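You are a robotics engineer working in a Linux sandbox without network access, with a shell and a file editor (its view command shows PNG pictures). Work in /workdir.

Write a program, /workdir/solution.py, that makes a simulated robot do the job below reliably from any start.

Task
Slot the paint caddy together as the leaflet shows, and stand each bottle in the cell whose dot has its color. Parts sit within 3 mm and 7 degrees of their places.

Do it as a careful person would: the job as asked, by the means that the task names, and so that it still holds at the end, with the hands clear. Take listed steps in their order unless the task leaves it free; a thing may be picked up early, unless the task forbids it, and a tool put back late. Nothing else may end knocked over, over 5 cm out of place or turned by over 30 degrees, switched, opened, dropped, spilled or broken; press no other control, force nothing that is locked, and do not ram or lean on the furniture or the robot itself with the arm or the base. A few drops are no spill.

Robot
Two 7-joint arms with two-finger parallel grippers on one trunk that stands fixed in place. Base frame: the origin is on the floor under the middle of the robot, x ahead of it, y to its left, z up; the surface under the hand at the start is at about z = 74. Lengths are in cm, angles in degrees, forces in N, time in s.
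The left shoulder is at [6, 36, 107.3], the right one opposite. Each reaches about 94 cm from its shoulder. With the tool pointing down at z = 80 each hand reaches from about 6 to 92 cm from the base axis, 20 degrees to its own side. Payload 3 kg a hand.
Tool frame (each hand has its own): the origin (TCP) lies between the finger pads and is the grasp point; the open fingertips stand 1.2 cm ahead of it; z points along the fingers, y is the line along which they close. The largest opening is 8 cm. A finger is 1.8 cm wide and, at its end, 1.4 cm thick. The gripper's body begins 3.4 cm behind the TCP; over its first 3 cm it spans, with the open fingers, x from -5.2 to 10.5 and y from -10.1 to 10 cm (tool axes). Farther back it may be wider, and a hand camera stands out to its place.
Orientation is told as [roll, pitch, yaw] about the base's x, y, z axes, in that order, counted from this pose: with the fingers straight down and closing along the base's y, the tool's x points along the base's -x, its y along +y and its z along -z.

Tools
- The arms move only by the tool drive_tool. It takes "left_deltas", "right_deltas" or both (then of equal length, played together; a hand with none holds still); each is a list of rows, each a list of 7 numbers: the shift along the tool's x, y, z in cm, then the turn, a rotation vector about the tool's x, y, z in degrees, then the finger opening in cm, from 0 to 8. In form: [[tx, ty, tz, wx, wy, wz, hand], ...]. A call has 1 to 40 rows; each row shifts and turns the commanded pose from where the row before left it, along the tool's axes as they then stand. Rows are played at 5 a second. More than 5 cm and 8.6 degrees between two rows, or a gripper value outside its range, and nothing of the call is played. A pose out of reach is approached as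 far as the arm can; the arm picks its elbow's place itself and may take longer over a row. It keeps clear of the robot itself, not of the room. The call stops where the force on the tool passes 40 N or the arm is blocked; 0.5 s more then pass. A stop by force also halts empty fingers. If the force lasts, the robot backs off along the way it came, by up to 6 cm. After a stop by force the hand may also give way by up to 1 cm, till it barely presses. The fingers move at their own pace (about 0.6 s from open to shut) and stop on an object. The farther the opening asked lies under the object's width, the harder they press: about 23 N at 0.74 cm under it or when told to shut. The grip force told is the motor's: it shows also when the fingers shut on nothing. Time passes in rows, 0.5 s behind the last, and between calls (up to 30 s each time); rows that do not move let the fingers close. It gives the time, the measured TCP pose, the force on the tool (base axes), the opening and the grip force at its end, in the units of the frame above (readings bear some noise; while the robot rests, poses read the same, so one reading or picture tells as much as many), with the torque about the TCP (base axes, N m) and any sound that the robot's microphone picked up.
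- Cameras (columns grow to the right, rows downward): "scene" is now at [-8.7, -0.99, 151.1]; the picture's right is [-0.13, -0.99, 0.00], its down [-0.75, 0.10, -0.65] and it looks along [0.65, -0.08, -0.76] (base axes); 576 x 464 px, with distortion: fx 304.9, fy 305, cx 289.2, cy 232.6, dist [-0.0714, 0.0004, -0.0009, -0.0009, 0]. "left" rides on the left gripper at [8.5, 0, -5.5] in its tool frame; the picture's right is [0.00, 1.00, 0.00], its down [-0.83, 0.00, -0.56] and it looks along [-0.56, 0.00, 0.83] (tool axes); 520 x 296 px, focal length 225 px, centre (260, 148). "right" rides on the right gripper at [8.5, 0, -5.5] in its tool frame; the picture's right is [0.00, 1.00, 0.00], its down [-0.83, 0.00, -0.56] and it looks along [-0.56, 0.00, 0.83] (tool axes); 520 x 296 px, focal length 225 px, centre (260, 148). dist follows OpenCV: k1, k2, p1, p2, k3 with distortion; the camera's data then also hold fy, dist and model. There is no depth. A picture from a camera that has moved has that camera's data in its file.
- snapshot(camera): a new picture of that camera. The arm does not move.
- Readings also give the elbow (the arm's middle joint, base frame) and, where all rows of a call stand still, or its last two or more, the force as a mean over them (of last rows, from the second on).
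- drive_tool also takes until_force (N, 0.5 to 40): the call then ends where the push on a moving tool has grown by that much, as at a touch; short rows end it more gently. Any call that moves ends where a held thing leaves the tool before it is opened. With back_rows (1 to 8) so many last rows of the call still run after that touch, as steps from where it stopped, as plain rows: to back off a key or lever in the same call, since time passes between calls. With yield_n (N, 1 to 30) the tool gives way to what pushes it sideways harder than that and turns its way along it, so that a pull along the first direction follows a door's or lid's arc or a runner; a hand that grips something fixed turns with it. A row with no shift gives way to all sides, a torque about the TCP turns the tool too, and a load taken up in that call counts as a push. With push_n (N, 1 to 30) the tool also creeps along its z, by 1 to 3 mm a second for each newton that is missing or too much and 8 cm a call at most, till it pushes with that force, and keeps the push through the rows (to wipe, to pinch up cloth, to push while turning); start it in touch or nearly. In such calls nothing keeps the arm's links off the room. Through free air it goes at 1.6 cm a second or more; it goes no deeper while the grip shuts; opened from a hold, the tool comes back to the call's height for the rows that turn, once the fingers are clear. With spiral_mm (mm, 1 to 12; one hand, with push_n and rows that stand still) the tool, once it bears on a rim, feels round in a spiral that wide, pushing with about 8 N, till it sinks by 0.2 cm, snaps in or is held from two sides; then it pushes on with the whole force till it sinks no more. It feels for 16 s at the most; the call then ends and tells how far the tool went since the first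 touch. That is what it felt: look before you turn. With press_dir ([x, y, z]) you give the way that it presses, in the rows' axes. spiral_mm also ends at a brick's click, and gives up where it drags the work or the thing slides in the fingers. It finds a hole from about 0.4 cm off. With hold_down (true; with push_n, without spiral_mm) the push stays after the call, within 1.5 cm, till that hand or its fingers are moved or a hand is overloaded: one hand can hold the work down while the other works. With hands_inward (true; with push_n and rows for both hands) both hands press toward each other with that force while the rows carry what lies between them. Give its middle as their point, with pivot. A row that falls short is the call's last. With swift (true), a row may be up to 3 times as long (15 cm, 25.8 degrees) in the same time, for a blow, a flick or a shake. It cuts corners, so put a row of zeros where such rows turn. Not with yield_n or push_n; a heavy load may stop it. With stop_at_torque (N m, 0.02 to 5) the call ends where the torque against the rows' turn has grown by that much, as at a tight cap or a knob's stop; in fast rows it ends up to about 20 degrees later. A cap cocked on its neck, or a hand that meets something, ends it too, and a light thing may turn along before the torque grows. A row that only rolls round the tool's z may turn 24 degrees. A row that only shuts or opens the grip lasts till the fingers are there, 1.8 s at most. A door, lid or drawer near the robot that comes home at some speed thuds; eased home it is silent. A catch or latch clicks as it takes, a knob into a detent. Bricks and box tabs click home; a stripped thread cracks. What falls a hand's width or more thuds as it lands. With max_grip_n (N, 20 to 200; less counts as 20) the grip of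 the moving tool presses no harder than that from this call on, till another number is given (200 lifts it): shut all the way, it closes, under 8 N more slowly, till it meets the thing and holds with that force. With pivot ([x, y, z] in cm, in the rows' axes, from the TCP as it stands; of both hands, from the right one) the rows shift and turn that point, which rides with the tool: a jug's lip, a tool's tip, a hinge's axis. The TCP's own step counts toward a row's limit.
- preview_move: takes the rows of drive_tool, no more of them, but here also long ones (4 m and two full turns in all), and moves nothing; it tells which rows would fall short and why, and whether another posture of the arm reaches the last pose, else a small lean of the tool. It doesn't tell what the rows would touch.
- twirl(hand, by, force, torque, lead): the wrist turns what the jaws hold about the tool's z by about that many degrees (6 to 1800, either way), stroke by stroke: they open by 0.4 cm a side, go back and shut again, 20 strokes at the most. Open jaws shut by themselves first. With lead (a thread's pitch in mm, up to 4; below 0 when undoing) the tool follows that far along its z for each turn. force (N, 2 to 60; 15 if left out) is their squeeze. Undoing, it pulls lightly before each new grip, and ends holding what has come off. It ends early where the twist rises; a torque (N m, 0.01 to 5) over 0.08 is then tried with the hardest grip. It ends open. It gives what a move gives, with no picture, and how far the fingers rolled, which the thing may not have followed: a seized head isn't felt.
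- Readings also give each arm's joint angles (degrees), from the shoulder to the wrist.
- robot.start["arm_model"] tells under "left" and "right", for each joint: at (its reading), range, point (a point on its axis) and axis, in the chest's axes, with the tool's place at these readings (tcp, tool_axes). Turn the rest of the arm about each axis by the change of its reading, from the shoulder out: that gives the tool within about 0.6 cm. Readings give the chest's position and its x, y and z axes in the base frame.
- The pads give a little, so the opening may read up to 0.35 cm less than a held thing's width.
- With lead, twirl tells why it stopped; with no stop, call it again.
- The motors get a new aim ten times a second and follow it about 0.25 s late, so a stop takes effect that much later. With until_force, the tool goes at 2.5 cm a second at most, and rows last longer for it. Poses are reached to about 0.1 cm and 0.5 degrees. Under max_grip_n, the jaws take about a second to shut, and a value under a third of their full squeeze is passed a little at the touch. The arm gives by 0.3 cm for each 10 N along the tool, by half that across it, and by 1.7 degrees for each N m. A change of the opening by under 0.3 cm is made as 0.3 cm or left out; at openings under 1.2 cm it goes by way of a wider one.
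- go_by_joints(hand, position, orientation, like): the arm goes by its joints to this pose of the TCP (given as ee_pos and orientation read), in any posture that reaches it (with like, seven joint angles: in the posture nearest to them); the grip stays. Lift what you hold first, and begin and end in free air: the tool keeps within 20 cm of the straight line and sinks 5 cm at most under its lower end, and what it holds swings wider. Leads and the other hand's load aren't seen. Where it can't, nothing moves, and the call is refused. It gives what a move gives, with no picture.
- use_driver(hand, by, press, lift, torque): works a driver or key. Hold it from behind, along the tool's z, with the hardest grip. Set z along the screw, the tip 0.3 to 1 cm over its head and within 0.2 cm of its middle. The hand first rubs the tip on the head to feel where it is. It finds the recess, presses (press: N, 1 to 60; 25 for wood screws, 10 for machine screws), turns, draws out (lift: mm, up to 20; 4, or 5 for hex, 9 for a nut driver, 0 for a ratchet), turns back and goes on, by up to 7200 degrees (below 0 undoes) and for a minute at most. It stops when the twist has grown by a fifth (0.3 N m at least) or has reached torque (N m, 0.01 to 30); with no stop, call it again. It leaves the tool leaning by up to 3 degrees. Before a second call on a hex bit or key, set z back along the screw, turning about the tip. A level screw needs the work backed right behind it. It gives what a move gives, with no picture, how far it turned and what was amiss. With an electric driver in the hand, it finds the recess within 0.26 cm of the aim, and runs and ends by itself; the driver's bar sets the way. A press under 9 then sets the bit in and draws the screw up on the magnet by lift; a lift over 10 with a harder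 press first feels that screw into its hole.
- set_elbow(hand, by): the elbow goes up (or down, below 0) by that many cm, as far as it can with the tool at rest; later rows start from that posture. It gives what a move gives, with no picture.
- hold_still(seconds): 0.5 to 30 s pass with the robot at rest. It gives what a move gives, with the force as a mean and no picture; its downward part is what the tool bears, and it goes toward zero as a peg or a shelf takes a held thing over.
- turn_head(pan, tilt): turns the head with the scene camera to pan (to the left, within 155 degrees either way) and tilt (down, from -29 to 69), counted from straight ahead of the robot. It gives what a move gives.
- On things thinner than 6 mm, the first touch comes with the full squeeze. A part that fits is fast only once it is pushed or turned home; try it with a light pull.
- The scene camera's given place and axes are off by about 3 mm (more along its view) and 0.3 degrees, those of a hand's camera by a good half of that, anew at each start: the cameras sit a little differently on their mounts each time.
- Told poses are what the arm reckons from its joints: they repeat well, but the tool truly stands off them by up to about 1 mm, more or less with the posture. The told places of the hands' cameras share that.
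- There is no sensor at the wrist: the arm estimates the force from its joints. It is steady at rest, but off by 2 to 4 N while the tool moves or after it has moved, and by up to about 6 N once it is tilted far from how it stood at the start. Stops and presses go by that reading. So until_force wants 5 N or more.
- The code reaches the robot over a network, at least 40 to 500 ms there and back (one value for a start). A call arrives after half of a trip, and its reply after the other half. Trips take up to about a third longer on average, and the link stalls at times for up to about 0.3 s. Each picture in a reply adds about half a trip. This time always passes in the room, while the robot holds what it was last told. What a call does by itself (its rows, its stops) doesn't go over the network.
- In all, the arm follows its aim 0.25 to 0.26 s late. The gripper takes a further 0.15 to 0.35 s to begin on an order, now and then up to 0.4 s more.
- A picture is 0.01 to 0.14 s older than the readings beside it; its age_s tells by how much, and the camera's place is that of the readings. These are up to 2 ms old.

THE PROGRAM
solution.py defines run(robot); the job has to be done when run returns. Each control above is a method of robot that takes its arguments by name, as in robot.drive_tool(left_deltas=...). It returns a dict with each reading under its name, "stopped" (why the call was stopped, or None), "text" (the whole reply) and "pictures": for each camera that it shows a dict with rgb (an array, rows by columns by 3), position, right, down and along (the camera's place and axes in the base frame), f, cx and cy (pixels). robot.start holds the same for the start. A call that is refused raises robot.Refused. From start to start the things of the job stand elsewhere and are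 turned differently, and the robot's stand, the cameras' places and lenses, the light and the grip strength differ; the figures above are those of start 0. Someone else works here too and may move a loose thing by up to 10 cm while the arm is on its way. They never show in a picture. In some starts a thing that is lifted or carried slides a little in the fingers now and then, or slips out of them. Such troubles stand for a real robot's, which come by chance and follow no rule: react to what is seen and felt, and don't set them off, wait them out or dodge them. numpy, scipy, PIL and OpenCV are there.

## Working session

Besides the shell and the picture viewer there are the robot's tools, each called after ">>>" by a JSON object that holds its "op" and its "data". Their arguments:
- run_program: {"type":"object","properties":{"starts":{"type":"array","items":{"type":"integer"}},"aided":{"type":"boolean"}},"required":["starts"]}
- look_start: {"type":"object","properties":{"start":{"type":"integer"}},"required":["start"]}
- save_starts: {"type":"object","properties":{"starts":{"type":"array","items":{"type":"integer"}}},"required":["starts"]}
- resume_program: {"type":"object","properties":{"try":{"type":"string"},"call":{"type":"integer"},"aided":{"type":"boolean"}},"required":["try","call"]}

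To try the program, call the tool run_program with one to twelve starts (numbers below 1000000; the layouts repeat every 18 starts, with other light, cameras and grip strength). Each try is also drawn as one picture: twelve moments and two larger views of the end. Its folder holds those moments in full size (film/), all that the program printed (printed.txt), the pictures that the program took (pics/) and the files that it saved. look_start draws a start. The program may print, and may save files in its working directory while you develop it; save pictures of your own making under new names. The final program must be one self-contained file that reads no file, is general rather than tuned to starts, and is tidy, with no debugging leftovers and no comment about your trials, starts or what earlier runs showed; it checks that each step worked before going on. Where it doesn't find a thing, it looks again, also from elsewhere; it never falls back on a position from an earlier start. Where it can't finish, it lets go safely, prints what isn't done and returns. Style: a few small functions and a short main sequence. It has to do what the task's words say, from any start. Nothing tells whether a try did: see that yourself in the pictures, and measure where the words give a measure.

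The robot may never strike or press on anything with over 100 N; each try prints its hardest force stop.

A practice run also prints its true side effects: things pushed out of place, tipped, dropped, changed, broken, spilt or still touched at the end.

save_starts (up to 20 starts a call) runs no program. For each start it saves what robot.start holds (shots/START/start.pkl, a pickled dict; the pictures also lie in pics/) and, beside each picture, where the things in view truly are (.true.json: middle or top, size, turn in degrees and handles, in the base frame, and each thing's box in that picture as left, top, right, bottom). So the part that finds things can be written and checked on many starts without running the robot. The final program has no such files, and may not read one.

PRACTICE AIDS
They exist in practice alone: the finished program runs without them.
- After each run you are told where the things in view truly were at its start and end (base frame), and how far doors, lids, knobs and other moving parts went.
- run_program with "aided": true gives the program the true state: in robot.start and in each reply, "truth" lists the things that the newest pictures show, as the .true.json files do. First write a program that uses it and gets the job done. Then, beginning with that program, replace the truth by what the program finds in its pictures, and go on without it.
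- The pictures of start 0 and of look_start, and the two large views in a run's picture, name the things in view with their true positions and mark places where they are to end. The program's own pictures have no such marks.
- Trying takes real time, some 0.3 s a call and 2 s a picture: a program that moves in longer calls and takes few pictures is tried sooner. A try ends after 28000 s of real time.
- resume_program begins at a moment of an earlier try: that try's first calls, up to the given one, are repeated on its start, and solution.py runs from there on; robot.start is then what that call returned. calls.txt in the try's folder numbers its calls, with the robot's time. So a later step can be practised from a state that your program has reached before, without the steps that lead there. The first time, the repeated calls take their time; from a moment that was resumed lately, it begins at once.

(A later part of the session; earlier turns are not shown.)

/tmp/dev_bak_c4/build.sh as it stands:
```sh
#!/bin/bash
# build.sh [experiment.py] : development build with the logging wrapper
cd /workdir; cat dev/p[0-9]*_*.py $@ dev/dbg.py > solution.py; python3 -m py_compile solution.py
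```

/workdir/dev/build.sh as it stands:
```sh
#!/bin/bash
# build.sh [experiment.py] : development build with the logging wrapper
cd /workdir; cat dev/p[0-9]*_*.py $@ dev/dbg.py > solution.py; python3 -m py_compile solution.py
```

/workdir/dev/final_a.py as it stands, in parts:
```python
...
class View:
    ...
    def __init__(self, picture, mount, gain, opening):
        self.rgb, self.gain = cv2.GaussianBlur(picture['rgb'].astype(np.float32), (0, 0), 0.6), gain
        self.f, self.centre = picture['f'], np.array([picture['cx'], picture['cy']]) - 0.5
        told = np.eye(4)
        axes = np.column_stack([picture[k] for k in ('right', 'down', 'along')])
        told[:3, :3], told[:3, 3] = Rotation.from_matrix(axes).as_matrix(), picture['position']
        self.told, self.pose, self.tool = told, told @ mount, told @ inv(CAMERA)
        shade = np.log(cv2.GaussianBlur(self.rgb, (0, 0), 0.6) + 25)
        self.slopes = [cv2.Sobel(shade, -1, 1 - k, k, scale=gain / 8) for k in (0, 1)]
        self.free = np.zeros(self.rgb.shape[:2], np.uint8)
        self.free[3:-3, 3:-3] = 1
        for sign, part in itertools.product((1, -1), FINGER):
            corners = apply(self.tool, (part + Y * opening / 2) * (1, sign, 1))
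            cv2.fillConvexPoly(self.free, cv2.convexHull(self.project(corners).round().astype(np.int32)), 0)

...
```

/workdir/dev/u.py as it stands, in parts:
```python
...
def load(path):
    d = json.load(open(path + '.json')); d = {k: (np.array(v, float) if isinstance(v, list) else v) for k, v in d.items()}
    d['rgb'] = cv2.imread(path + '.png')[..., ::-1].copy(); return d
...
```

>>> {"op": "run_program", "data": {"starts": [148,149,150,151,152,153,154,155,156,157,158,159]}}

```text
start 148: the program ran to its end; ended at 1562 s after 825 calls; force stops 0; side effects: none; picture: runs/028_start148/film.png
truly, at the start (base frame, cm): short caddy divider middle [61.7, 18.5, 77.7], turned 0.0 degrees; short caddy divider middle [76.7, 18.5, 77.7], turned 0.0 degrees; short caddy divider middle [61.7, 23.0, 77.7], turned 0.0 degrees; short caddy divider middle [76.7, 23.0, 77.7], turned 0.0 degrees; short caddy divider middle [61.7, 27.5, 77.7], turned 0.0 degrees; short caddy divider middle [76.7, 27.5, 77.7], turned 0.0 degrees; long caddy side middle [69.9, 32.0, 77.3], turned 0.0 degrees; long caddy side middle [69.9, 36.5, 77.3], turned 0.0 degrees; caddy handle panel middle [82.4, -3.0, 82.2], turned -90.0 degrees; sealed red acrylic bottle middle [54.2, -7.4, 79.9], turned 157.0 degrees; sealed orange acrylic bottle middle [57.7, -13.0, 79.9], turned -165.0 degrees; sealed yellow acrylic bottle middle [65.3, -39.5, 79.9], turned -160.0 degrees; sealed green acrylic bottle middle [75.7, -35.1, 79.9], turned -114.0 degrees; sealed teal acrylic bottle middle [78.3, -27.5, 79.9], turned 80.0 degrees; sealed blue acrylic bottle middle [84.3, -21.5, 79.9], turned 73.0 degrees; sealed purple acrylic bottle middle [92.2, -31.1, 75.7], turned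 -87.0 degrees
truly, at the end (base frame, cm): short caddy divider middle [69.5, -6.7, 78.3], turned 0.0 degrees; short caddy divider middle [69.5, -11.1, 78.3], turned 0.0 degrees; short caddy divider middle [69.5, 2.1, 78.3], turned 0.0 degrees; short caddy divider middle [69.5, -2.3, 78.3], turned 0.0 degrees; short caddy divider middle [69.4, 10.9, 78.3], turned 0.0 degrees; short caddy divider middle [69.5, 6.5, 78.3], turned 0.0 degrees; long caddy side middle [73.9, -0.1, 78.7], turned -90.0 degrees; long caddy side middle [65.1, 0.0, 78.7], turned -90.0 degrees; caddy handle panel middle [69.5, -0.1, 83.6], turned -90.0 degrees; sealed red acrylic bottle middle [67.2, 8.7, 81.3], turned -143.0 degrees; sealed orange acrylic bottle middle [67.4, 4.4, 81.3], turned 105.0 degrees; sealed yellow acrylic bottle middle [67.2, 0.0, 81.3], turned 170.0 degrees; sealed green acrylic bottle middle [67.2, -4.5, 81.3], turned 5.0 degrees; sealed teal acrylic bottle middle [67.3, -8.8, 81.3], turned 80.0 degrees; sealed blue acrylic bottle middle [71.7, 8.8, 81.3], turned -108.0 degrees; sealed purple acrylic bottle middle [71.8, 4.5, 81.3], turned -93.0 degrees
The caddy is built, and each bottle stands in the cell of its colour.

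start 149: the program ran to its end; ended at 959 s after 474 calls; force stops 0; side effects: none; picture: runs/028_start149/film.png
truly, at the start (base frame, cm): short caddy divider middle [51.7, 18.5, 77.7], turned 0.0 degrees; short caddy divider middle [66.7, 18.5, 77.7], turned 0.0 degrees; short caddy divider middle [51.7, 23.0, 77.7], turned 0.0 degrees; short caddy divider middle [66.7, 23.0, 77.7], turned 0.0 degrees; short caddy divider middle [51.7, 27.5, 77.7], turned 0.0 degrees; short caddy divider middle [66.7, 27.5, 77.7], turned 0.0 degrees; long caddy side middle [59.9, 32.0, 77.3], turned 0.0 degrees; long caddy side middle [59.9, 36.5, 77.3], turned 0.0 degrees; caddy handle panel middle [72.4, -3.0, 82.2], turned -90.0 degrees; sealed red acrylic bottle middle [45.5, -25.4, 79.9], turned -124.0 degrees; sealed orange acrylic bottle middle [49.4, -19.0, 79.9], turned -86.0 degrees; sealed yellow acrylic bottle middle [59.1, -47.0, 75.7], turned 0.0 degrees; sealed green acrylic bottle middle [46.1, -34.9, 79.9], turned 113.0 degrees; sealed teal acrylic bottle middle [63.7, -27.2, 79.9], turned 139.0 degrees; sealed blue acrylic bottle middle [47.2, -10.2, 79.9], turned -174.0 degrees; sealed purple acrylic bottle middle [70.2, -22.6, 79.9], turned 138.0 degrees
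truly, at the end (base frame, cm): short caddy divider middle [59.4, -6.6, 78.3], turned 180.0 degrees; short caddy divider middle [59.4, -11.0, 78.3], turned 0.0 degrees; short caddy divider middle [59.4, 2.2, 78.3], turned 0.0 degrees; short caddy divider middle [59.4, -2.2, 78.3], turned 0.0 degrees; short caddy divider middle [59.4, 11.0, 78.3], turned 0.0 degrees; short caddy divider middle [59.4, 6.6, 78.3], turned 0.0 degrees; long caddy side middle [63.8, 0.0, 78.7], turned 90.0 degrees; long caddy side middle [55.0, 0.1, 78.7], turned -90.0 degrees; caddy handle panel middle [59.4, 0.1, 83.6], turned -90.0 degrees; sealed red acrylic bottle middle [57.2, 8.8, 81.3], turned -64.0 degrees; sealed orange acrylic bottle middle [57.2, 4.4, 81.3], turned 3.0 degrees; sealed yellow acrylic bottle middle [57.3, 0.0, 81.3], turned 138.0 degrees; sealed green acrylic bottle middle [57.3, -4.3, 81.3], turned 53.0 degrees; sealed teal acrylic bottle middle [57.1, -8.8, 81.3], turned -71.0 degrees; sealed blue acrylic bottle middle [61.8, 8.9, 81.3], turned 125.0 degrees; sealed purple acrylic bottle middle [61.7, 4.4, 81.3], turned 78.0 degrees
The caddy is built, and each bottle stands in the cell of its colour.

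start 150: the program ran to its end; ended at 940 s after 445 calls; force stops 0; side effects: none; picture: runs/028_start150/film.png
truly, at the start (base frame, cm): short caddy divider middle [51.7, 8.5, 77.7], turned 0.0 degrees; short caddy divider middle [66.7, 8.5, 77.7], turned 0.0 degrees; short caddy divider middle [51.7, 13.0, 77.7], turned 0.0 degrees; short caddy divider middle [66.7, 13.0, 77.7], turned 0.0 degrees; short caddy divider middle [51.7, 17.5, 77.7], turned 0.0 degrees; short caddy divider middle [66.7, 17.5, 77.7], turned 0.0 degrees; long caddy side middle [59.9, 22.0, 77.3], turned 0.0 degrees; long caddy side middle [59.9, 26.5, 77.3], turned 0.0 degrees; caddy handle panel middle [72.4, -13.0, 82.2], turned -90.0 degrees; sealed red acrylic bottle middle [47.2, -39.2, 79.9], turned -167.0 degrees; sealed orange acrylic bottle middle [49.4, -29.0, 79.9], turned -86.0 degrees; sealed yellow acrylic bottle middle [49.3, -56.2, 79.0], turned -54.0 degrees; sealed green acrylic bottle middle [77.1, -43.3, 79.0], turned 168.0 degrees; sealed teal acrylic bottle middle [58.2, -42.5, 79.9], turned 75.0 degrees; sealed blue acrylic bottle middle [71.9, -34.0, 79.9], turned -170.0 degrees; sealed purple acrylic bottle middle [63.4, -36.2, 79.9], turned -51.0 degrees
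truly, at the end (base frame, cm): short caddy divider middle [59.4, -16.7, 78.3], turned 0.0 degrees; short caddy divider middle [59.4, -21.1, 78.3], turned 0.0 degrees; short caddy divider middle [59.4, -7.9, 78.3], turned 180.0 degrees; short caddy divider middle [59.4, -12.3, 78.3], turned 0.0 degrees; short caddy divider middle [59.4, 0.9, 78.3], turned 0.0 degrees; short caddy divider middle [59.4, -3.5, 78.3], turned 0.0 degrees; long caddy side middle [63.8, -10.1, 78.7], turned -90.0 degrees; long caddy side middle [55.0, -10.1, 78.7], turned -90.0 degrees; caddy handle panel middle [59.4, -10.1, 83.6], turned -90.0 degrees; sealed red acrylic bottle middle [57.1, -1.3, 81.3], turned -77.0 degrees; sealed orange acrylic bottle middle [57.2, -5.6, 81.3], turned 33.0 degrees; sealed yellow acrylic bottle middle [57.3, -10.0, 81.3], turned -84.0 degrees; sealed green acrylic bottle middle [57.2, -14.5, 81.3], turned 137.0 degrees; sealed teal acrylic bottle middle [57.2, -18.8, 81.3], turned -105.0 degrees; sealed blue acrylic bottle middle [61.7, -1.2, 81.3], turned 160.0 degrees; sealed purple acrylic bottle middle [61.7, -5.5, 81.3], turned -80.0 degrees
The caddy is built, and each bottle stands in the cell of its colour.

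start 151: the program ran to its end; ended at 1250 s after 629 calls; force stops 0; side effects: none; picture: runs/028_start151/film.png
truly, at the start (base frame, cm): short caddy divider middle [66.7, 13.5, 77.7], turned 0.0 degrees; short caddy divider middle [81.7, 13.5, 77.7], turned 0.0 degrees; short caddy divider middle [66.7, 18.0, 77.7], turned 0.0 degrees; short caddy divider middle [81.7, 18.0, 77.7], turned 0.0 degrees; short caddy divider middle [66.7, 22.5, 77.7], turned 0.0 degrees; short caddy divider middle [81.7, 22.5, 77.7], turned 0.0 degrees; long caddy side middle [74.9, 27.0, 77.3], turned 0.0 degrees; long caddy side middle [74.9, 31.5, 77.3], turned 0.0 degrees; caddy handle panel middle [87.4, -8.0, 82.2], turned -90.0 degrees; sealed red acrylic bottle middle [58.5, -1.2, 79.9], turned -16.0 degrees; sealed orange acrylic bottle middle [69.1, -29.3, 79.9], turned 126.0 degrees; sealed yellow acrylic bottle middle [76.1, -52.1, 75.7], turned -177.0 degrees; sealed green acrylic bottle middle [65.8, -43.5, 79.9], turned 86.0 degrees; sealed teal acrylic bottle middle [87.9, -26.5, 79.9], turned -11.0 degrees; sealed blue acrylic bottle middle [63.9, -16.0, 79.9], turned -163.0 degrees; sealed purple acrylic bottle middle [80.8, -22.7, 79.9], turned -58.0 degrees
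truly, at the end (base frame, cm): short caddy divider middle [74.5, -16.1, 78.3], turned -180.0 degrees; short caddy divider middle [74.5, -11.7, 78.3], turned 0.0 degrees; short caddy divider middle [74.5, -7.3, 78.3], turned -180.0 degrees; short caddy divider middle [74.5, -2.9, 78.3], turned 0.0 degrees; short caddy divider middle [74.4, 1.5, 78.3], turned 0.0 degrees; short caddy divider middle [74.4, 5.9, 78.3], turned 0.0 degrees; long caddy side middle [78.9, -5.2, 78.7], turned -90.0 degrees; long caddy side middle [70.1, -5.2, 78.7], turned -90.0 degrees; caddy handle panel middle [74.4, -5.2, 83.6], turned -90.0 degrees; sealed red acrylic bottle middle [72.1, 3.7, 81.3], turned -105.0 degrees; sealed orange acrylic bottle middle [72.4, -0.7, 81.3], turned 96.0 degrees; sealed yellow acrylic bottle middle [72.3, -5.1, 81.3], turned 59.0 degrees; sealed green acrylic bottle middle [72.3, -9.6, 81.3], turned 57.0 degrees; sealed teal acrylic bottle middle [72.3, -13.9, 81.3], turned -11.0 degrees; sealed blue acrylic bottle middle [76.4, 3.6, 81.3], turned 167.0 degrees; sealed purple acrylic bottle middle [76.7, -0.9, 81.3], turned -123.0 degrees
The caddy is built, and each bottle stands in the cell of its colour.

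start 152: the program ran to its end; ended at 1352 s after 685 calls; force stops 0; side effects: none; picture: runs/028_start152/film.png
truly, at the start (base frame, cm): short caddy divider middle [51.7, 13.5, 77.7], turned 0.0 degrees; short caddy divider middle [66.7, 13.5, 77.7], turned 0.0 degrees; short caddy divider middle [51.7, 18.0, 77.7], turned 0.0 degrees; short caddy divider middle [66.7, 18.0, 77.7], turned 0.0 degrees; short caddy divider middle [51.7, 22.5, 77.7], turned 0.0 degrees; short caddy divider middle [66.7, 22.5, 77.7], turned 0.0 degrees; long caddy side middle [59.9, 27.0, 77.3], turned 0.0 degrees; long caddy side middle [59.9, 31.5, 77.3], turned 0.0 degrees; caddy handle panel middle [72.4, -8.0, 82.2], turned -90.0 degrees; sealed red acrylic bottle middle [56.7, -34.2, 79.9], turned -179.0 degrees; sealed orange acrylic bottle middle [48.9, -26.8, 79.9], turned 110.0 degrees; sealed yellow acrylic bottle middle [49.1, -52.8, 75.7], turned 177.0 degrees; sealed green acrylic bottle middle [65.2, -44.7, 79.9], turned -30.0 degrees; sealed teal acrylic bottle middle [73.9, -33.0, 79.9], turned 58.0 degrees; sealed blue acrylic bottle middle [70.4, -27.0, 79.9], turned -67.0 degrees; sealed purple acrylic bottle middle [66.6, -37.8, 79.9], turned 86.0 degrees
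truly, at the end (base frame, cm): short caddy divider middle [59.5, -11.5, 78.3], turned 180.0 degrees; short caddy divider middle [59.5, -15.9, 78.3], turned 0.0 degrees; short caddy divider middle [59.6, -2.7, 78.3], turned 180.0 degrees; short caddy divider middle [59.5, -7.1, 78.3], turned 0.0 degrees; short caddy divider middle [59.6, 6.1, 78.3], turned 0.0 degrees; short caddy divider middle [59.6, 1.7, 78.3], turned 180.0 degrees; long caddy side middle [64.0, -4.9, 78.7], turned 90.0 degrees; long caddy side middle [55.1, -4.9, 78.7], turned -90.0 degrees; caddy handle panel middle [59.6, -4.9, 83.6], turned -90.0 degrees; sealed red acrylic bottle middle [57.3, 3.8, 81.3], turned -90.0 degrees; sealed orange acrylic bottle middle [57.4, -0.5, 81.3], turned -131.0 degrees; sealed yellow acrylic bottle middle [57.5, -4.9, 81.3], turned -31.0 degrees; sealed green acrylic bottle middle [57.5, -9.2, 81.3], turned -90.0 degrees; sealed teal acrylic bottle middle [57.3, -13.7, 81.3], turned -153.0 degrees; sealed blue acrylic bottle middle [61.9, 3.9, 81.3], turned -127.0 degrees; sealed purple acrylic bottle middle [61.7, -0.5, 81.3], turned -155.0 degrees
The caddy is built, and each bottle stands in the cell of its colour.

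start 153: the program ran to its end; ended at 864 s after 450 calls; force stops 0; side effects: none; picture: runs/028_start153/film.png
truly, at the start (base frame, cm): short caddy divider middle [56.7, 13.5, 77.7], turned 0.0 degrees; short caddy divider middle [71.7, 13.5, 77.7], turned 0.0 degrees; short caddy divider middle [56.7, 18.0, 77.7], turned 0.0 degrees; short caddy divider middle [71.7, 18.0, 77.7], turned 0.0 degrees; short caddy divider middle [56.7, 22.5, 77.7], turned 0.0 degrees; short caddy divider middle [71.7, 22.5, 77.7], turned 0.0 degrees; long caddy side middle [64.9, 27.0, 77.3], turned 0.0 degrees; long caddy side middle [64.9, 31.5, 77.3], turned 0.0 degrees; caddy handle panel middle [77.4, -8.0, 82.2], turned -90.0 degrees; sealed red acrylic bottle middle [49.0, -35.1, 79.9], turned -65.0 degrees; sealed orange acrylic bottle middle [54.4, -24.0, 79.9], turned -86.0 degrees; sealed yellow acrylic bottle middle [58.2, -43.1, 79.9], turned -14.0 degrees; sealed green acrylic bottle middle [65.8, -51.0, 79.0], turned -114.0 degrees; sealed teal acrylic bottle middle [78.5, -32.3, 79.9], turned -168.0 degrees; sealed blue acrylic bottle middle [75.5, -25.8, 79.9], turned -29.0 degrees; sealed purple acrylic bottle middle [51.4, -15.6, 79.9], turned -28.0 degrees
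truly, at the end (base frame, cm): short caddy divider middle [64.4, -11.6, 78.3], turned 0.0 degrees; short caddy divider middle [64.4, -16.0, 78.3], turned 0.0 degrees; short caddy divider middle [64.4, -2.8, 78.3], turned 0.0 degrees; short caddy divider middle [64.4, -7.2, 78.3], turned 0.0 degrees; short caddy divider middle [64.4, 6.0, 78.3], turned 0.0 degrees; short caddy divider middle [64.4, 1.6, 78.3], turned 0.0 degrees; long caddy side middle [68.9, -5.0, 78.7], turned 90.0 degrees; long caddy side middle [60.0, -5.1, 78.7], turned -90.0 degrees; caddy handle panel middle [64.4, -5.0, 83.6], turned -90.0 degrees; sealed red acrylic bottle middle [62.2, 3.8, 81.3], turned 54.0 degrees; sealed orange acrylic bottle middle [62.3, -0.5, 81.3], turned 33.0 degrees; sealed yellow acrylic bottle middle [62.3, -5.0, 81.3], turned -43.0 degrees; sealed green acrylic bottle middle [62.3, -9.5, 81.3], turned -144.0 degrees; sealed teal acrylic bottle middle [62.2, -13.8, 81.3], turned -18.0 degrees; sealed blue acrylic bottle middle [66.7, 3.9, 81.3], turned -89.0 degrees; sealed purple acrylic bottle middle [66.7, -0.6, 81.3], turned -118.0 degrees
The caddy is built, and each bottle stands in the cell of its colour.

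start 154: the program ran to its end; ended at 1700 s after 788 calls; force stops 0; side effects: none; picture: runs/028_start154/film.png
truly, at the start (base frame, cm): short caddy divider middle [61.7, 13.5, 77.7], turned 0.0 degrees; short caddy divider middle [76.7, 13.5, 77.7], turned 0.0 degrees; short caddy divider middle [61.7, 18.0, 77.7], turned 0.0 degrees; short caddy divider middle [76.7, 18.0, 77.7], turned 0.0 degrees; short caddy divider middle [61.7, 22.5, 77.7], turned 0.0 degrees; short caddy divider middle [76.7, 22.5, 77.7], turned 0.0 degrees; long caddy side middle [69.9, 27.0, 77.3], turned 0.0 degrees; long caddy side middle [69.9, 31.5, 77.3], turned 0.0 degrees; caddy handle panel middle [82.4, -8.0, 82.2], turned -90.0 degrees; sealed red acrylic bottle middle [55.5, -4.0, 79.9], turned 84.0 degrees; sealed orange acrylic bottle middle [57.6, -29.8, 79.9], turned 100.0 degrees; sealed yellow acrylic bottle middle [84.1, -38.6, 79.9], turned -104.0 degrees; sealed green acrylic bottle middle [64.4, -52.1, 75.7], turned -179.0 degrees; sealed teal acrylic bottle middle [82.4, -33.0, 79.9], turned 23.0 degrees; sealed blue acrylic bottle middle [74.2, -23.6, 79.9], turned 141.0 degrees; sealed purple acrylic bottle middle [73.4, -31.2, 79.9], turned -51.0 degrees
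truly, at the end (base frame, cm): short caddy divider middle [69.5, -11.7, 78.3], turned 0.0 degrees; short caddy divider middle [69.5, -16.1, 78.3], turned 0.0 degrees; short caddy divider middle [69.6, -2.9, 78.3], turned -180.0 degrees; short caddy divider middle [69.5, -7.3, 78.3], turned -180.0 degrees; short caddy divider middle [69.6, 5.9, 78.3], turned 180.0 degrees; short caddy divider middle [69.6, 1.5, 78.3], turned 0.0 degrees; long caddy side middle [74.0, -5.1, 78.7], turned -90.0 degrees; long caddy side middle [65.1, -5.1, 78.7], turned -90.0 degrees; caddy handle panel middle [69.6, -5.1, 83.6], turned -90.0 degrees; sealed red acrylic bottle middle [67.5, 3.8, 81.3], turned 144.0 degrees; sealed orange acrylic bottle middle [67.4, -0.8, 81.3], turned 40.0 degrees; sealed yellow acrylic bottle middle [67.5, -5.1, 81.3], turned -134.0 degrees; sealed green acrylic bottle middle [67.4, -9.4, 81.3], turned -49.0 degrees; sealed teal acrylic bottle middle [67.3, -13.9, 81.3], turned 113.0 degrees; sealed blue acrylic bottle middle [71.7, 3.7, 81.3], turned -101.0 degrees; sealed purple acrylic bottle middle [71.8, -0.7, 81.3], turned -112.0 degrees
The caddy is built, and each bottle stands in the cell of its colour.

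start 155: the program ran to its end; ended at 1548 s after 768 calls; force stops 0; side effects: none; picture: runs/028_start155/film.png
truly, at the start (base frame, cm): short caddy divider middle [61.7, 23.5, 77.7], turned 0.0 degrees; short caddy divider middle [76.7, 23.5, 77.7], turned 0.0 degrees; short caddy divider middle [61.7, 28.0, 77.7], turned 0.0 degrees; short caddy divider middle [76.7, 28.0, 77.7], turned 0.0 degrees; short caddy divider middle [61.7, 32.5, 77.7], turned 0.0 degrees; short caddy divider middle [76.7, 32.5, 77.7], turned 0.0 degrees; long caddy side middle [69.9, 37.0, 77.3], turned 0.0 degrees; long caddy side middle [69.9, 41.5, 77.3], turned 0.0 degrees; caddy handle panel middle [82.4, 2.0, 82.2], turned -90.0 degrees; sealed red acrylic bottle middle [57.3, 6.6, 79.9], turned 101.0 degrees; sealed orange acrylic bottle middle [59.4, -14.0, 79.9], turned -86.0 degrees; sealed yellow acrylic bottle middle [79.1, -42.4, 75.7], turned 177.0 degrees; sealed green acrylic bottle middle [65.2, -33.6, 79.9], turned 9.0 degrees; sealed teal acrylic bottle middle [57.8, -21.4, 79.9], turned 142.0 degrees; sealed blue acrylic bottle middle [92.1, -24.8, 75.7], turned 92.0 degrees; sealed purple acrylic bottle middle [57.6, -3.7, 79.9], turned 115.0 degrees
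truly, at the end (base frame, cm): short caddy divider middle [69.6, -1.6, 78.3], turned 0.0 degrees; short caddy divider middle [69.7, -6.0, 78.3], turned 0.0 degrees; short caddy divider middle [69.6, 7.2, 78.3], turned 0.0 degrees; short caddy divider middle [69.6, 2.8, 78.3], turned -180.0 degrees; short caddy divider middle [69.5, 16.0, 78.3], turned 0.0 degrees; short caddy divider middle [69.6, 11.6, 78.3], turned -180.0 degrees; long caddy side middle [74.0, 5.0, 78.7], turned 90.0 degrees; long caddy side middle [65.2, 4.9, 78.7], turned -90.0 degrees; caddy handle panel middle [69.6, 5.0, 83.6], turned -90.0 degrees; sealed red acrylic bottle middle [67.5, 13.8, 81.3], turned 114.0 degrees; sealed orange acrylic bottle middle [67.4, 9.4, 81.3], turned 4.0 degrees; sealed yellow acrylic bottle middle [67.5, 5.0, 81.3], turned -86.0 degrees; sealed green acrylic bottle middle [67.5, 0.5, 81.3], turned -51.0 degrees; sealed teal acrylic bottle middle [67.4, -3.8, 81.3], turned -68.0 degrees; sealed blue acrylic bottle middle [71.7, 13.7, 81.3], turned 131.0 degrees; sealed purple acrylic bottle middle [71.9, 9.4, 81.3], turned 178.0 degrees
The caddy is built, and each bottle stands in the cell of its colour.

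start 156: the program ran to its end; ended at 986 s after 507 calls; force stops 0; side effects: none; picture: runs/028_start156/film.png
truly, at the start (base frame, cm): short caddy divider middle [56.7, 23.5, 77.7], turned 0.0 degrees; short caddy divider middle [71.7, 23.5, 77.7], turned 0.0 degrees; short caddy divider middle [56.7, 28.0, 77.7], turned 0.0 degrees; short caddy divider middle [71.7, 28.0, 77.7], turned 0.0 degrees; short caddy divider middle [56.7, 32.5, 77.7], turned 0.0 degrees; short caddy divider middle [71.7, 32.5, 77.7], turned 0.0 degrees; long caddy side middle [64.9, 37.0, 77.3], turned 0.0 degrees; long caddy side middle [64.9, 41.5, 77.3], turned 0.0 degrees; caddy handle panel middle [77.4, 2.0, 82.2], turned -90.0 degrees; sealed red acrylic bottle middle [51.3, 12.8, 79.9], turned 120.0 degrees; sealed orange acrylic bottle middle [52.7, -12.3, 79.9], turned 8.0 degrees; sealed yellow acrylic bottle middle [60.0, -28.0, 79.9], turned -33.0 degrees; sealed green acrylic bottle middle [52.7, -31.8, 79.9], turned 97.0 degrees; sealed teal acrylic bottle middle [68.9, -27.9, 79.9], turned 90.0 degrees; sealed blue acrylic bottle middle [86.4, -22.0, 75.7], turned 90.0 degrees; sealed purple acrylic bottle middle [74.6, -15.2, 79.9], turned -164.0 degrees
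truly, at the end (base frame, cm): short caddy divider middle [64.4, -1.7, 78.3], turned 0.0 degrees; short caddy divider middle [64.4, -6.1, 78.3], turned 0.0 degrees; short caddy divider middle [64.5, 7.1, 78.3], turned 0.0 degrees; short caddy divider middle [64.4, 2.7, 78.3], turned 0.0 degrees; short caddy divider middle [64.5, 15.9, 78.3], turned 0.0 degrees; short caddy divider middle [64.5, 11.5, 78.3], turned 180.0 degrees; long caddy side middle [68.9, 5.0, 78.7], turned -90.0 degrees; long caddy side middle [60.1, 4.9, 78.7], turned -90.0 degrees; caddy handle panel middle [64.5, 4.9, 83.6], turned -90.0 degrees; sealed red acrylic bottle middle [62.3, 13.8, 81.3], turned -180.0 degrees; sealed orange acrylic bottle middle [62.4, 9.3, 81.3], turned 98.0 degrees; sealed yellow acrylic bottle middle [62.3, 4.9, 81.3], turned -93.0 degrees; sealed green acrylic bottle middle [62.2, 0.6, 81.3], turned -143.0 degrees; sealed teal acrylic bottle middle [62.2, -3.8, 81.3], turned -120.0 degrees; sealed blue acrylic bottle middle [66.8, 13.8, 81.3], turned 106.0 degrees; sealed purple acrylic bottle middle [66.7, 9.3, 81.3], turned 136.0 degrees
The caddy is built, and each bottle stands in the cell of its colour.

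start 157: the program ran to its end; ended at 893 s after 482 calls; force stops 0; side effects: none; picture: runs/028_start157/film.png
truly, at the start (base frame, cm): short caddy divider middle [51.7, 23.5, 77.7], turned 0.0 degrees; short caddy divider middle [66.7, 23.5, 77.7], turned 0.0 degrees; short caddy divider middle [51.7, 28.0, 77.7], turned 0.0 degrees; short caddy divider middle [66.7, 28.0, 77.7], turned 0.0 degrees; short caddy divider middle [51.7, 32.5, 77.7], turned 0.0 degrees; short caddy divider middle [66.7, 32.5, 77.7], turned 0.0 degrees; long caddy side middle [59.9, 37.0, 77.3], turned 0.0 degrees; long caddy side middle [59.9, 41.5, 77.3], turned 0.0 degrees; caddy handle panel middle [72.4, 2.0, 82.2], turned -90.0 degrees; sealed red acrylic bottle middle [49.0, -4.0, 79.9], turned 89.0 degrees; sealed orange acrylic bottle middle [51.0, -19.3, 79.9], turned -6.0 degrees; sealed yellow acrylic bottle middle [68.9, -34.0, 79.9], turned -135.0 degrees; sealed green acrylic bottle middle [47.0, -30.1, 79.9], turned -151.0 degrees; sealed teal acrylic bottle middle [82.8, -26.7, 75.7], turned 88.0 degrees; sealed blue acrylic bottle middle [43.5, -10.1, 79.9], turned -84.0 degrees; sealed purple acrylic bottle middle [64.8, -27.8, 79.9], turned -41.0 degrees
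truly, at the end (base frame, cm): short caddy divider middle [59.7, -1.7, 78.3], turned -179.0 degrees; short caddy divider middle [59.8, -6.1, 78.3], turned -179.0 degrees; short caddy divider middle [59.6, 7.1, 78.3], turned 1.0 degrees; short caddy divider middle [59.7, 2.7, 78.3], turned 1.0 degrees; short caddy divider middle [59.5, 15.9, 78.3], turned 1.0 degrees; short caddy divider middle [59.6, 11.5, 78.3], turned 1.0 degrees; long caddy side middle [64.1, 4.9, 78.7], turned 91.0 degrees; long caddy side middle [55.3, 4.8, 78.7], turned -89.0 degrees; caddy handle panel middle [59.6, 4.9, 83.6], turned -89.0 degrees; sealed red acrylic bottle middle [57.4, 13.7, 81.3], turned -150.0 degrees; sealed orange acrylic bottle middle [57.5, 9.2, 81.3], turned -65.0 degrees; sealed yellow acrylic bottle middle [57.5, 4.8, 81.3], turned 165.0 degrees; sealed green acrylic bottle middle [57.4, 0.6, 81.3], turned -31.0 degrees; sealed teal acrylic bottle middle [57.6, -3.9, 81.3], turned 170.0 degrees; sealed blue acrylic bottle middle [61.8, 13.9, 81.3], turned -144.0 degrees; sealed purple acrylic bottle middle [61.9, 9.2, 81.3], turned -101.0 degrees
The caddy is built, and each bottle stands in the cell of its colour.

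start 158: the program ran to its end; ended at 1027 s after 531 calls; force stops 0; side effects: none; picture: runs/028_start158/film.png
truly, at the start (base frame, cm): short caddy divider middle [51.7, 28.5, 77.7], turned 0.0 degrees; short caddy divider middle [66.7, 28.5, 77.7], turned 0.0 degrees; short caddy divider middle [51.7, 33.0, 77.7], turned 0.0 degrees; short caddy divider middle [66.7, 33.0, 77.7], turned 0.0 degrees; short caddy divider middle [51.7, 37.5, 77.7], turned 0.0 degrees; short caddy divider middle [66.7, 37.5, 77.7], turned 0.0 degrees; long caddy side middle [59.9, 42.0, 77.3], turned 0.0 degrees; long caddy side middle [59.9, 46.5, 77.3], turned 0.0 degrees; caddy handle panel middle [72.4, 7.0, 82.2], turned -90.0 degrees; sealed red acrylic bottle middle [44.4, -2.9, 79.9], turned 168.0 degrees; sealed orange acrylic bottle middle [49.4, -9.0, 79.9], turned -86.0 degrees; sealed yellow acrylic bottle middle [62.2, -26.2, 79.9], turned 160.0 degrees; sealed green acrylic bottle middle [51.3, -24.1, 79.9], turned 178.0 degrees; sealed teal acrylic bottle middle [62.8, -17.3, 79.9], turned 72.0 degrees; sealed blue acrylic bottle middle [72.2, -10.9, 79.9], turned -17.0 degrees; sealed purple acrylic bottle middle [43.5, 6.0, 79.9], turned 117.0 degrees
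truly, at the end (base frame, cm): short caddy divider middle [59.4, 3.4, 78.3], turned 0.0 degrees; short caddy divider middle [59.4, -1.0, 78.3], turned 0.0 degrees; short caddy divider middle [59.3, 12.2, 78.3], turned 0.0 degrees; short caddy divider middle [59.4, 7.8, 78.3], turned 0.0 degrees; short caddy divider middle [59.3, 21.0, 78.3], turned 0.0 degrees; short caddy divider middle [59.3, 16.6, 78.3], turned 0.0 degrees; long caddy side middle [63.8, 10.1, 78.7], turned 90.0 degrees; long caddy side middle [55.0, 10.0, 78.7], turned -90.0 degrees; caddy handle panel middle [59.3, 10.0, 83.6], turned -90.0 degrees; sealed red acrylic bottle middle [57.1, 18.7, 81.3], turned -132.0 degrees; sealed orange acrylic bottle middle [57.0, 14.4, 81.3], turned 4.0 degrees; sealed yellow acrylic bottle middle [57.3, 10.0, 81.3], turned 100.0 degrees; sealed green acrylic bottle middle [57.3, 5.7, 81.3], turned 118.0 degrees; sealed teal acrylic bottle middle [57.2, 1.0, 81.3], turned 102.0 degrees; sealed blue acrylic bottle middle [61.6, 18.9, 81.3], turned -47.0 degrees; sealed purple acrylic bottle middle [61.6, 14.5, 81.3], turned -153.0 degrees
The caddy is built, and each bottle stands in the cell of its colour.

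start 159: the program ran to its end; ended at 1138 s after 487 calls; force stops 0; side effects: none; picture: runs/028_start159/film.png
truly, at the start (base frame, cm): short caddy divider middle [51.7, 18.5, 77.7], turned 0.0 degrees; short caddy divider middle [66.7, 18.5, 77.7], turned 0.0 degrees; short caddy divider middle [51.7, 23.0, 77.7], turned 0.0 degrees; short caddy divider middle [66.7, 23.0, 77.7], turned 0.0 degrees; short caddy divider middle [51.7, 27.5, 77.7], turned 0.0 degrees; short caddy divider middle [66.7, 27.5, 77.7], turned 0.0 degrees; long caddy side middle [59.9, 32.0, 77.3], turned 0.0 degrees; long caddy side middle [59.9, 36.5, 77.3], turned 0.0 degrees; caddy handle panel middle [72.4, -3.0, 82.2], turned -90.0 degrees; sealed red acrylic bottle middle [48.0, 5.1, 79.9], turned -162.0 degrees; sealed orange acrylic bottle middle [49.4, -19.0, 79.9], turned -86.0 degrees; sealed yellow acrylic bottle middle [64.0, -43.8, 79.0], turned 167.0 degrees; sealed green acrylic bottle middle [49.7, -37.6, 79.9], turned 30.0 degrees; sealed teal acrylic bottle middle [47.6, -25.3, 79.9], turned -64.0 degrees; sealed blue acrylic bottle middle [71.1, -19.5, 79.9], turned 76.0 degrees; sealed purple acrylic bottle middle [82.5, -30.8, 75.7], turned -88.0 degrees
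truly, at the end (base frame, cm): short caddy divider middle [59.4, -6.6, 78.3], turned -180.0 degrees; short caddy divider middle [59.4, -11.0, 78.3], turned 0.0 degrees; short caddy divider middle [59.4, -2.2, 78.3], turned 0.0 degrees; short caddy divider middle [59.4, 2.2, 78.3], turned -180.0 degrees; short caddy divider middle [59.4, 6.6, 78.3], turned 0.0 degrees; short caddy divider middle [59.4, 11.0, 78.3], turned 0.0 degrees; long caddy side middle [63.8, 0.0, 78.7], turned 90.0 degrees; long caddy side middle [55.0, 0.0, 78.7], turned -90.0 degrees; caddy handle panel middle [59.4, 0.0, 83.6], turned -90.0 degrees; sealed red acrylic bottle middle [57.3, 8.7, 81.3], turned -43.0 degrees; sealed orange acrylic bottle middle [57.3, 4.4, 81.3], turned 154.0 degrees; sealed yellow acrylic bottle middle [57.3, 0.0, 81.3], turned 137.0 degrees; sealed green acrylic bottle middle [57.3, -4.5, 81.3], turned 0.0 degrees; sealed teal acrylic bottle middle [57.2, -8.9, 81.3], turned -124.0 degrees; sealed blue acrylic bottle middle [61.6, 8.7, 81.3], turned 16.0 degrees; sealed purple acrylic bottle middle [61.7, 4.4, 81.3], turned 50.0 degrees
The caddy is built, and each bottle stands in the cell of its colour.
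```

```bash
cd /workdir && ls runs/028_start148 runs/028_start148/film; python3 -c "
from PIL import Image
print(Image.open('runs/028_start148/film.png').size)"; ls runs/028_start148/pics | tail -5; cat runs/028_start148/printed.txt
```

```text
runs/028_start148:
calls.txt
film
film.png
pics
printed.txt
solution.py

runs/028_start148/film:
00_0s.png
01_42s.png
02_94s.png
03_174s.png
04_245s.png
05_381s.png
06_528s.png
07_810s.png
08_946s.png
09_1108s.png
10_1369s.png
11_1562s.png
(1280, 1000)
880_right.png
882_right.json
882_right.png
884_right.json
884_right.png
The caddy is built, and each bottle stands in the cell of its colour.
```

View /workdir/runs/028_start148/film.png

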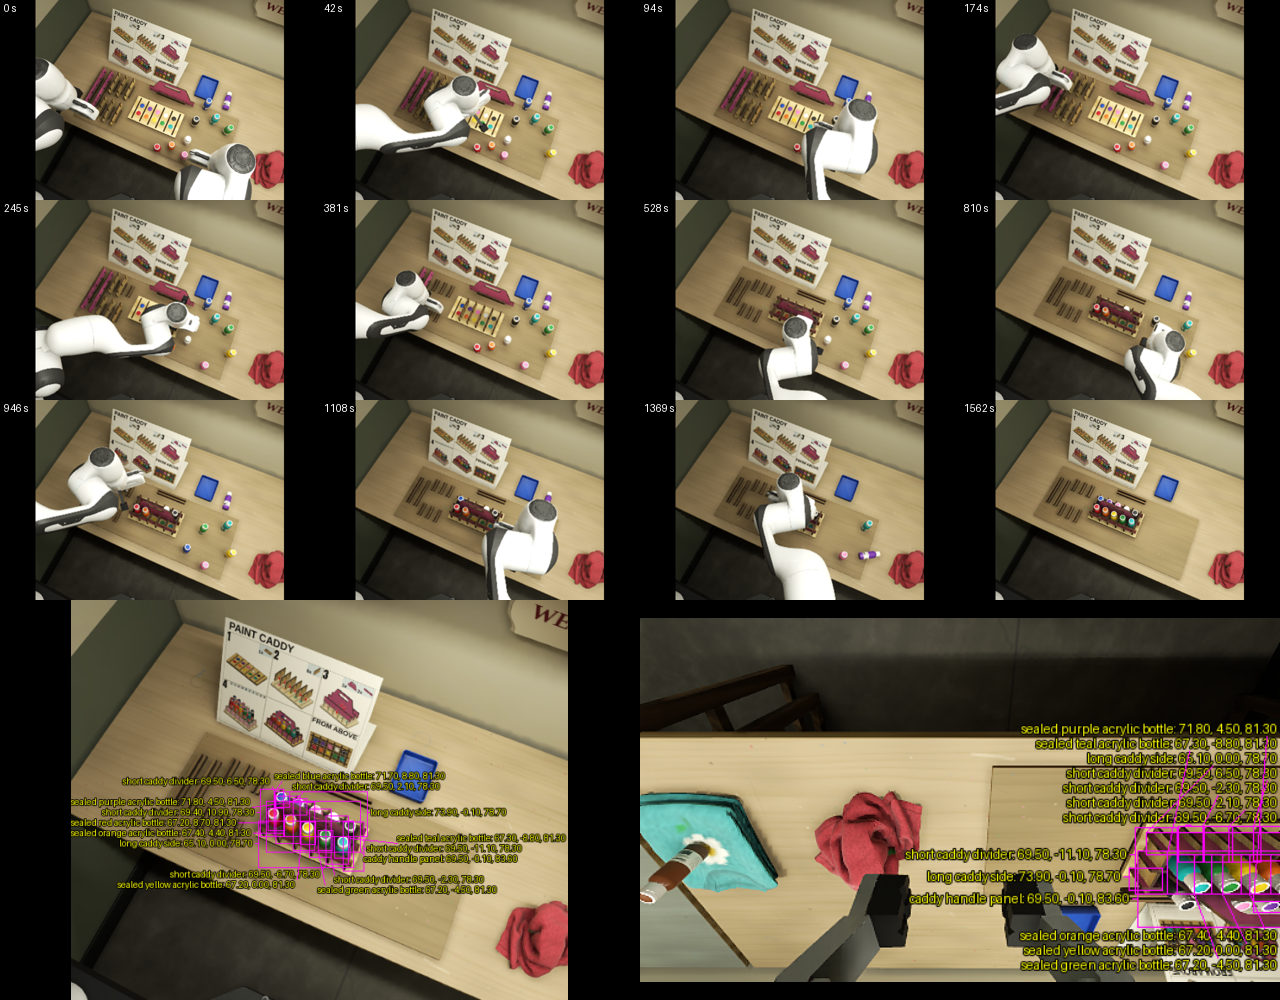

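```bash
cd /workdir && cat > dev/t_end.py <<'EOF'
# t_end.py run : the caddy in the final survey of each start of a run
import sys, glob, json, re, numpy as np, cv2
tiles=[]
for d in sorted(glob.glob('/workdir/runs/%s_*'%sys.argv[1])):
    ps=sorted(glob.glob(d+'/pics/*.png'), key=lambda p:int(p.split('/')[-1].split('_')[0]))
    s=int(d.split('start')[-1])%18
    B=[(54.4,0),(69.4,-5),(59.4,-5),(69.4,-10),(69.4,0),(59.4,0),(59.4,-10),(74.4,-5),(59.4,-5),(64.4,-5),(69.4,-5),(69.4,5),(64.4,5),(59.4,5),(59.4,10),(59.4,0),(54.4,-5),(59.4,5)][s]
    p=ps[-5]; im=cv2.imread(p); j=json.load(open(p[:-3]+'json'))
    R=np.array([j['right'],j['down'],j['along']]); e=np.array(j['position'])
    # rectify on the plane of the caps
    u,v=np.meshgrid(np.linspace(14,-14,420),np.linspace(7,-7,210))
    P=np.dstack([B[0]+v,B[1]+u,np.full(u.shape,86.3)]); c=(P-e)@R.T
    m=(j['f']*c[...,:2]/c[...,2:]+(j['cx'],j['cy'])).astype(np.float32)
    t=cv2.remap(im,m,None,cv2.INTER_CUBIC); cv2.putText(t,d.split('/')[-1],(3,14),0,0.5,(0,255,255),1); tiles.append(t)
while len(tiles)%3: tiles.append(tiles[0]*0)
cv2.imwrite('/workdir/v/a.png',np.vstack([np.hstack(tiles[i:i+3]) for i in range(0,len(tiles),3)]))
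EOF
python3 dev/t_end.py 028; for d in runs/028_*; do echo $d $(ls $d/pics/*.png | wc -l) $(wc -l < $d/calls.txt); done; sed -n 1,12p runs/028_start148/calls.txt | cut -c1-200
```

```text
runs/028_start148 226 825
runs/028_start149 125 474
runs/028_start150 120 445
runs/028_start151 164 629
runs/028_start152 180 685
runs/028_start153 122 450
runs/028_start154 201 788
runs/028_start155 193 768
runs/028_start156 133 507
runs/028_start157 126 482
runs/028_start158 143 531
runs/028_start159 125 487
1 1.8 s drive_tool
2 4.0 s drive_tool
3 4.1 s snapshot
4 4.3 s snapshot
5 12.1 s drive_tool
6 14.3 s drive_tool
7 16.6 s drive_tool
8 16.7 s snapshot
9 19.4 s drive_tool
10 22.0 s drive_tool
11 23.1 s set_elbow
12 25.5 s drive_tool
```

View /workdir/v/a.png

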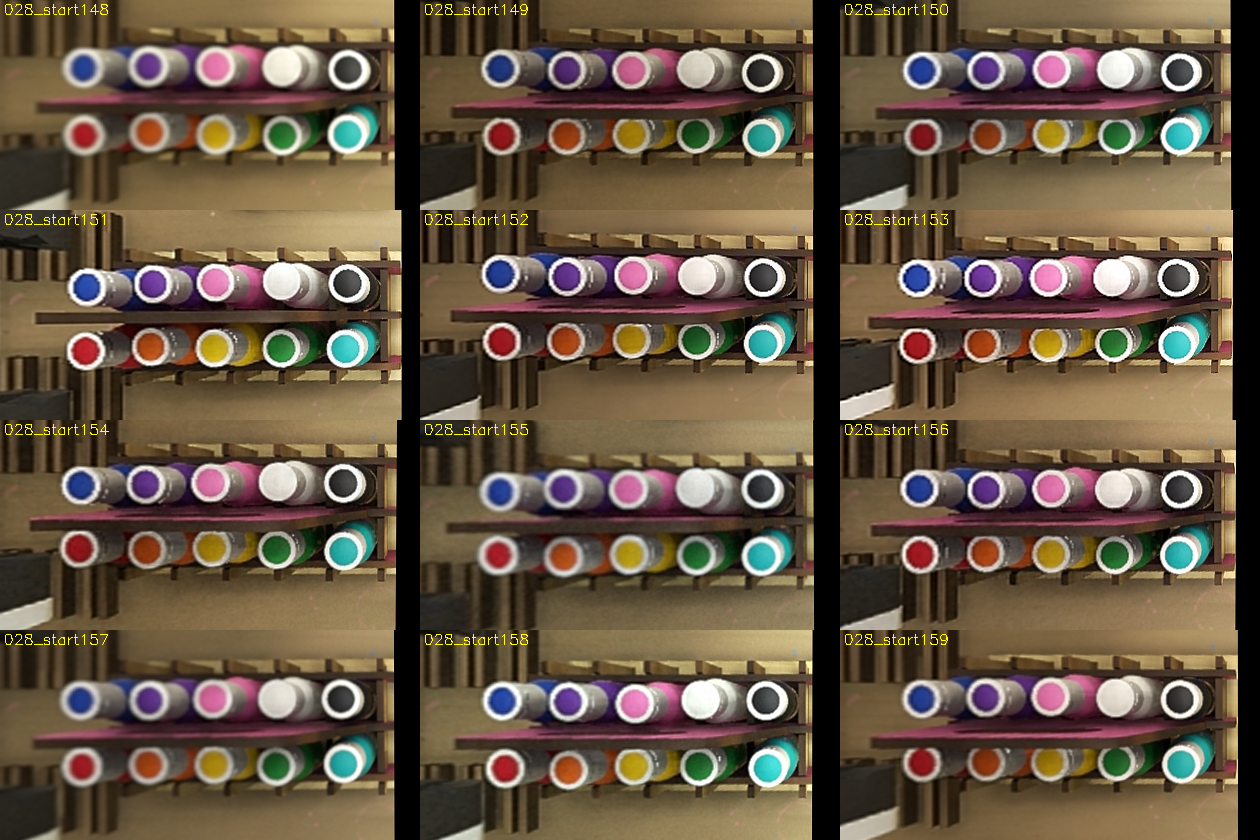

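```bash
cd /workdir && sed -e 's/p=ps\[-5\]/p=ps[7]/' -e 's/86\.3/76.3/' -e 's#v/a.png#v/b.png#' dev/t_end.py > dev/t_dots.py && python3 dev/t_dots.py 028 && bash dev/build.sh
```

```text
(no output)
```

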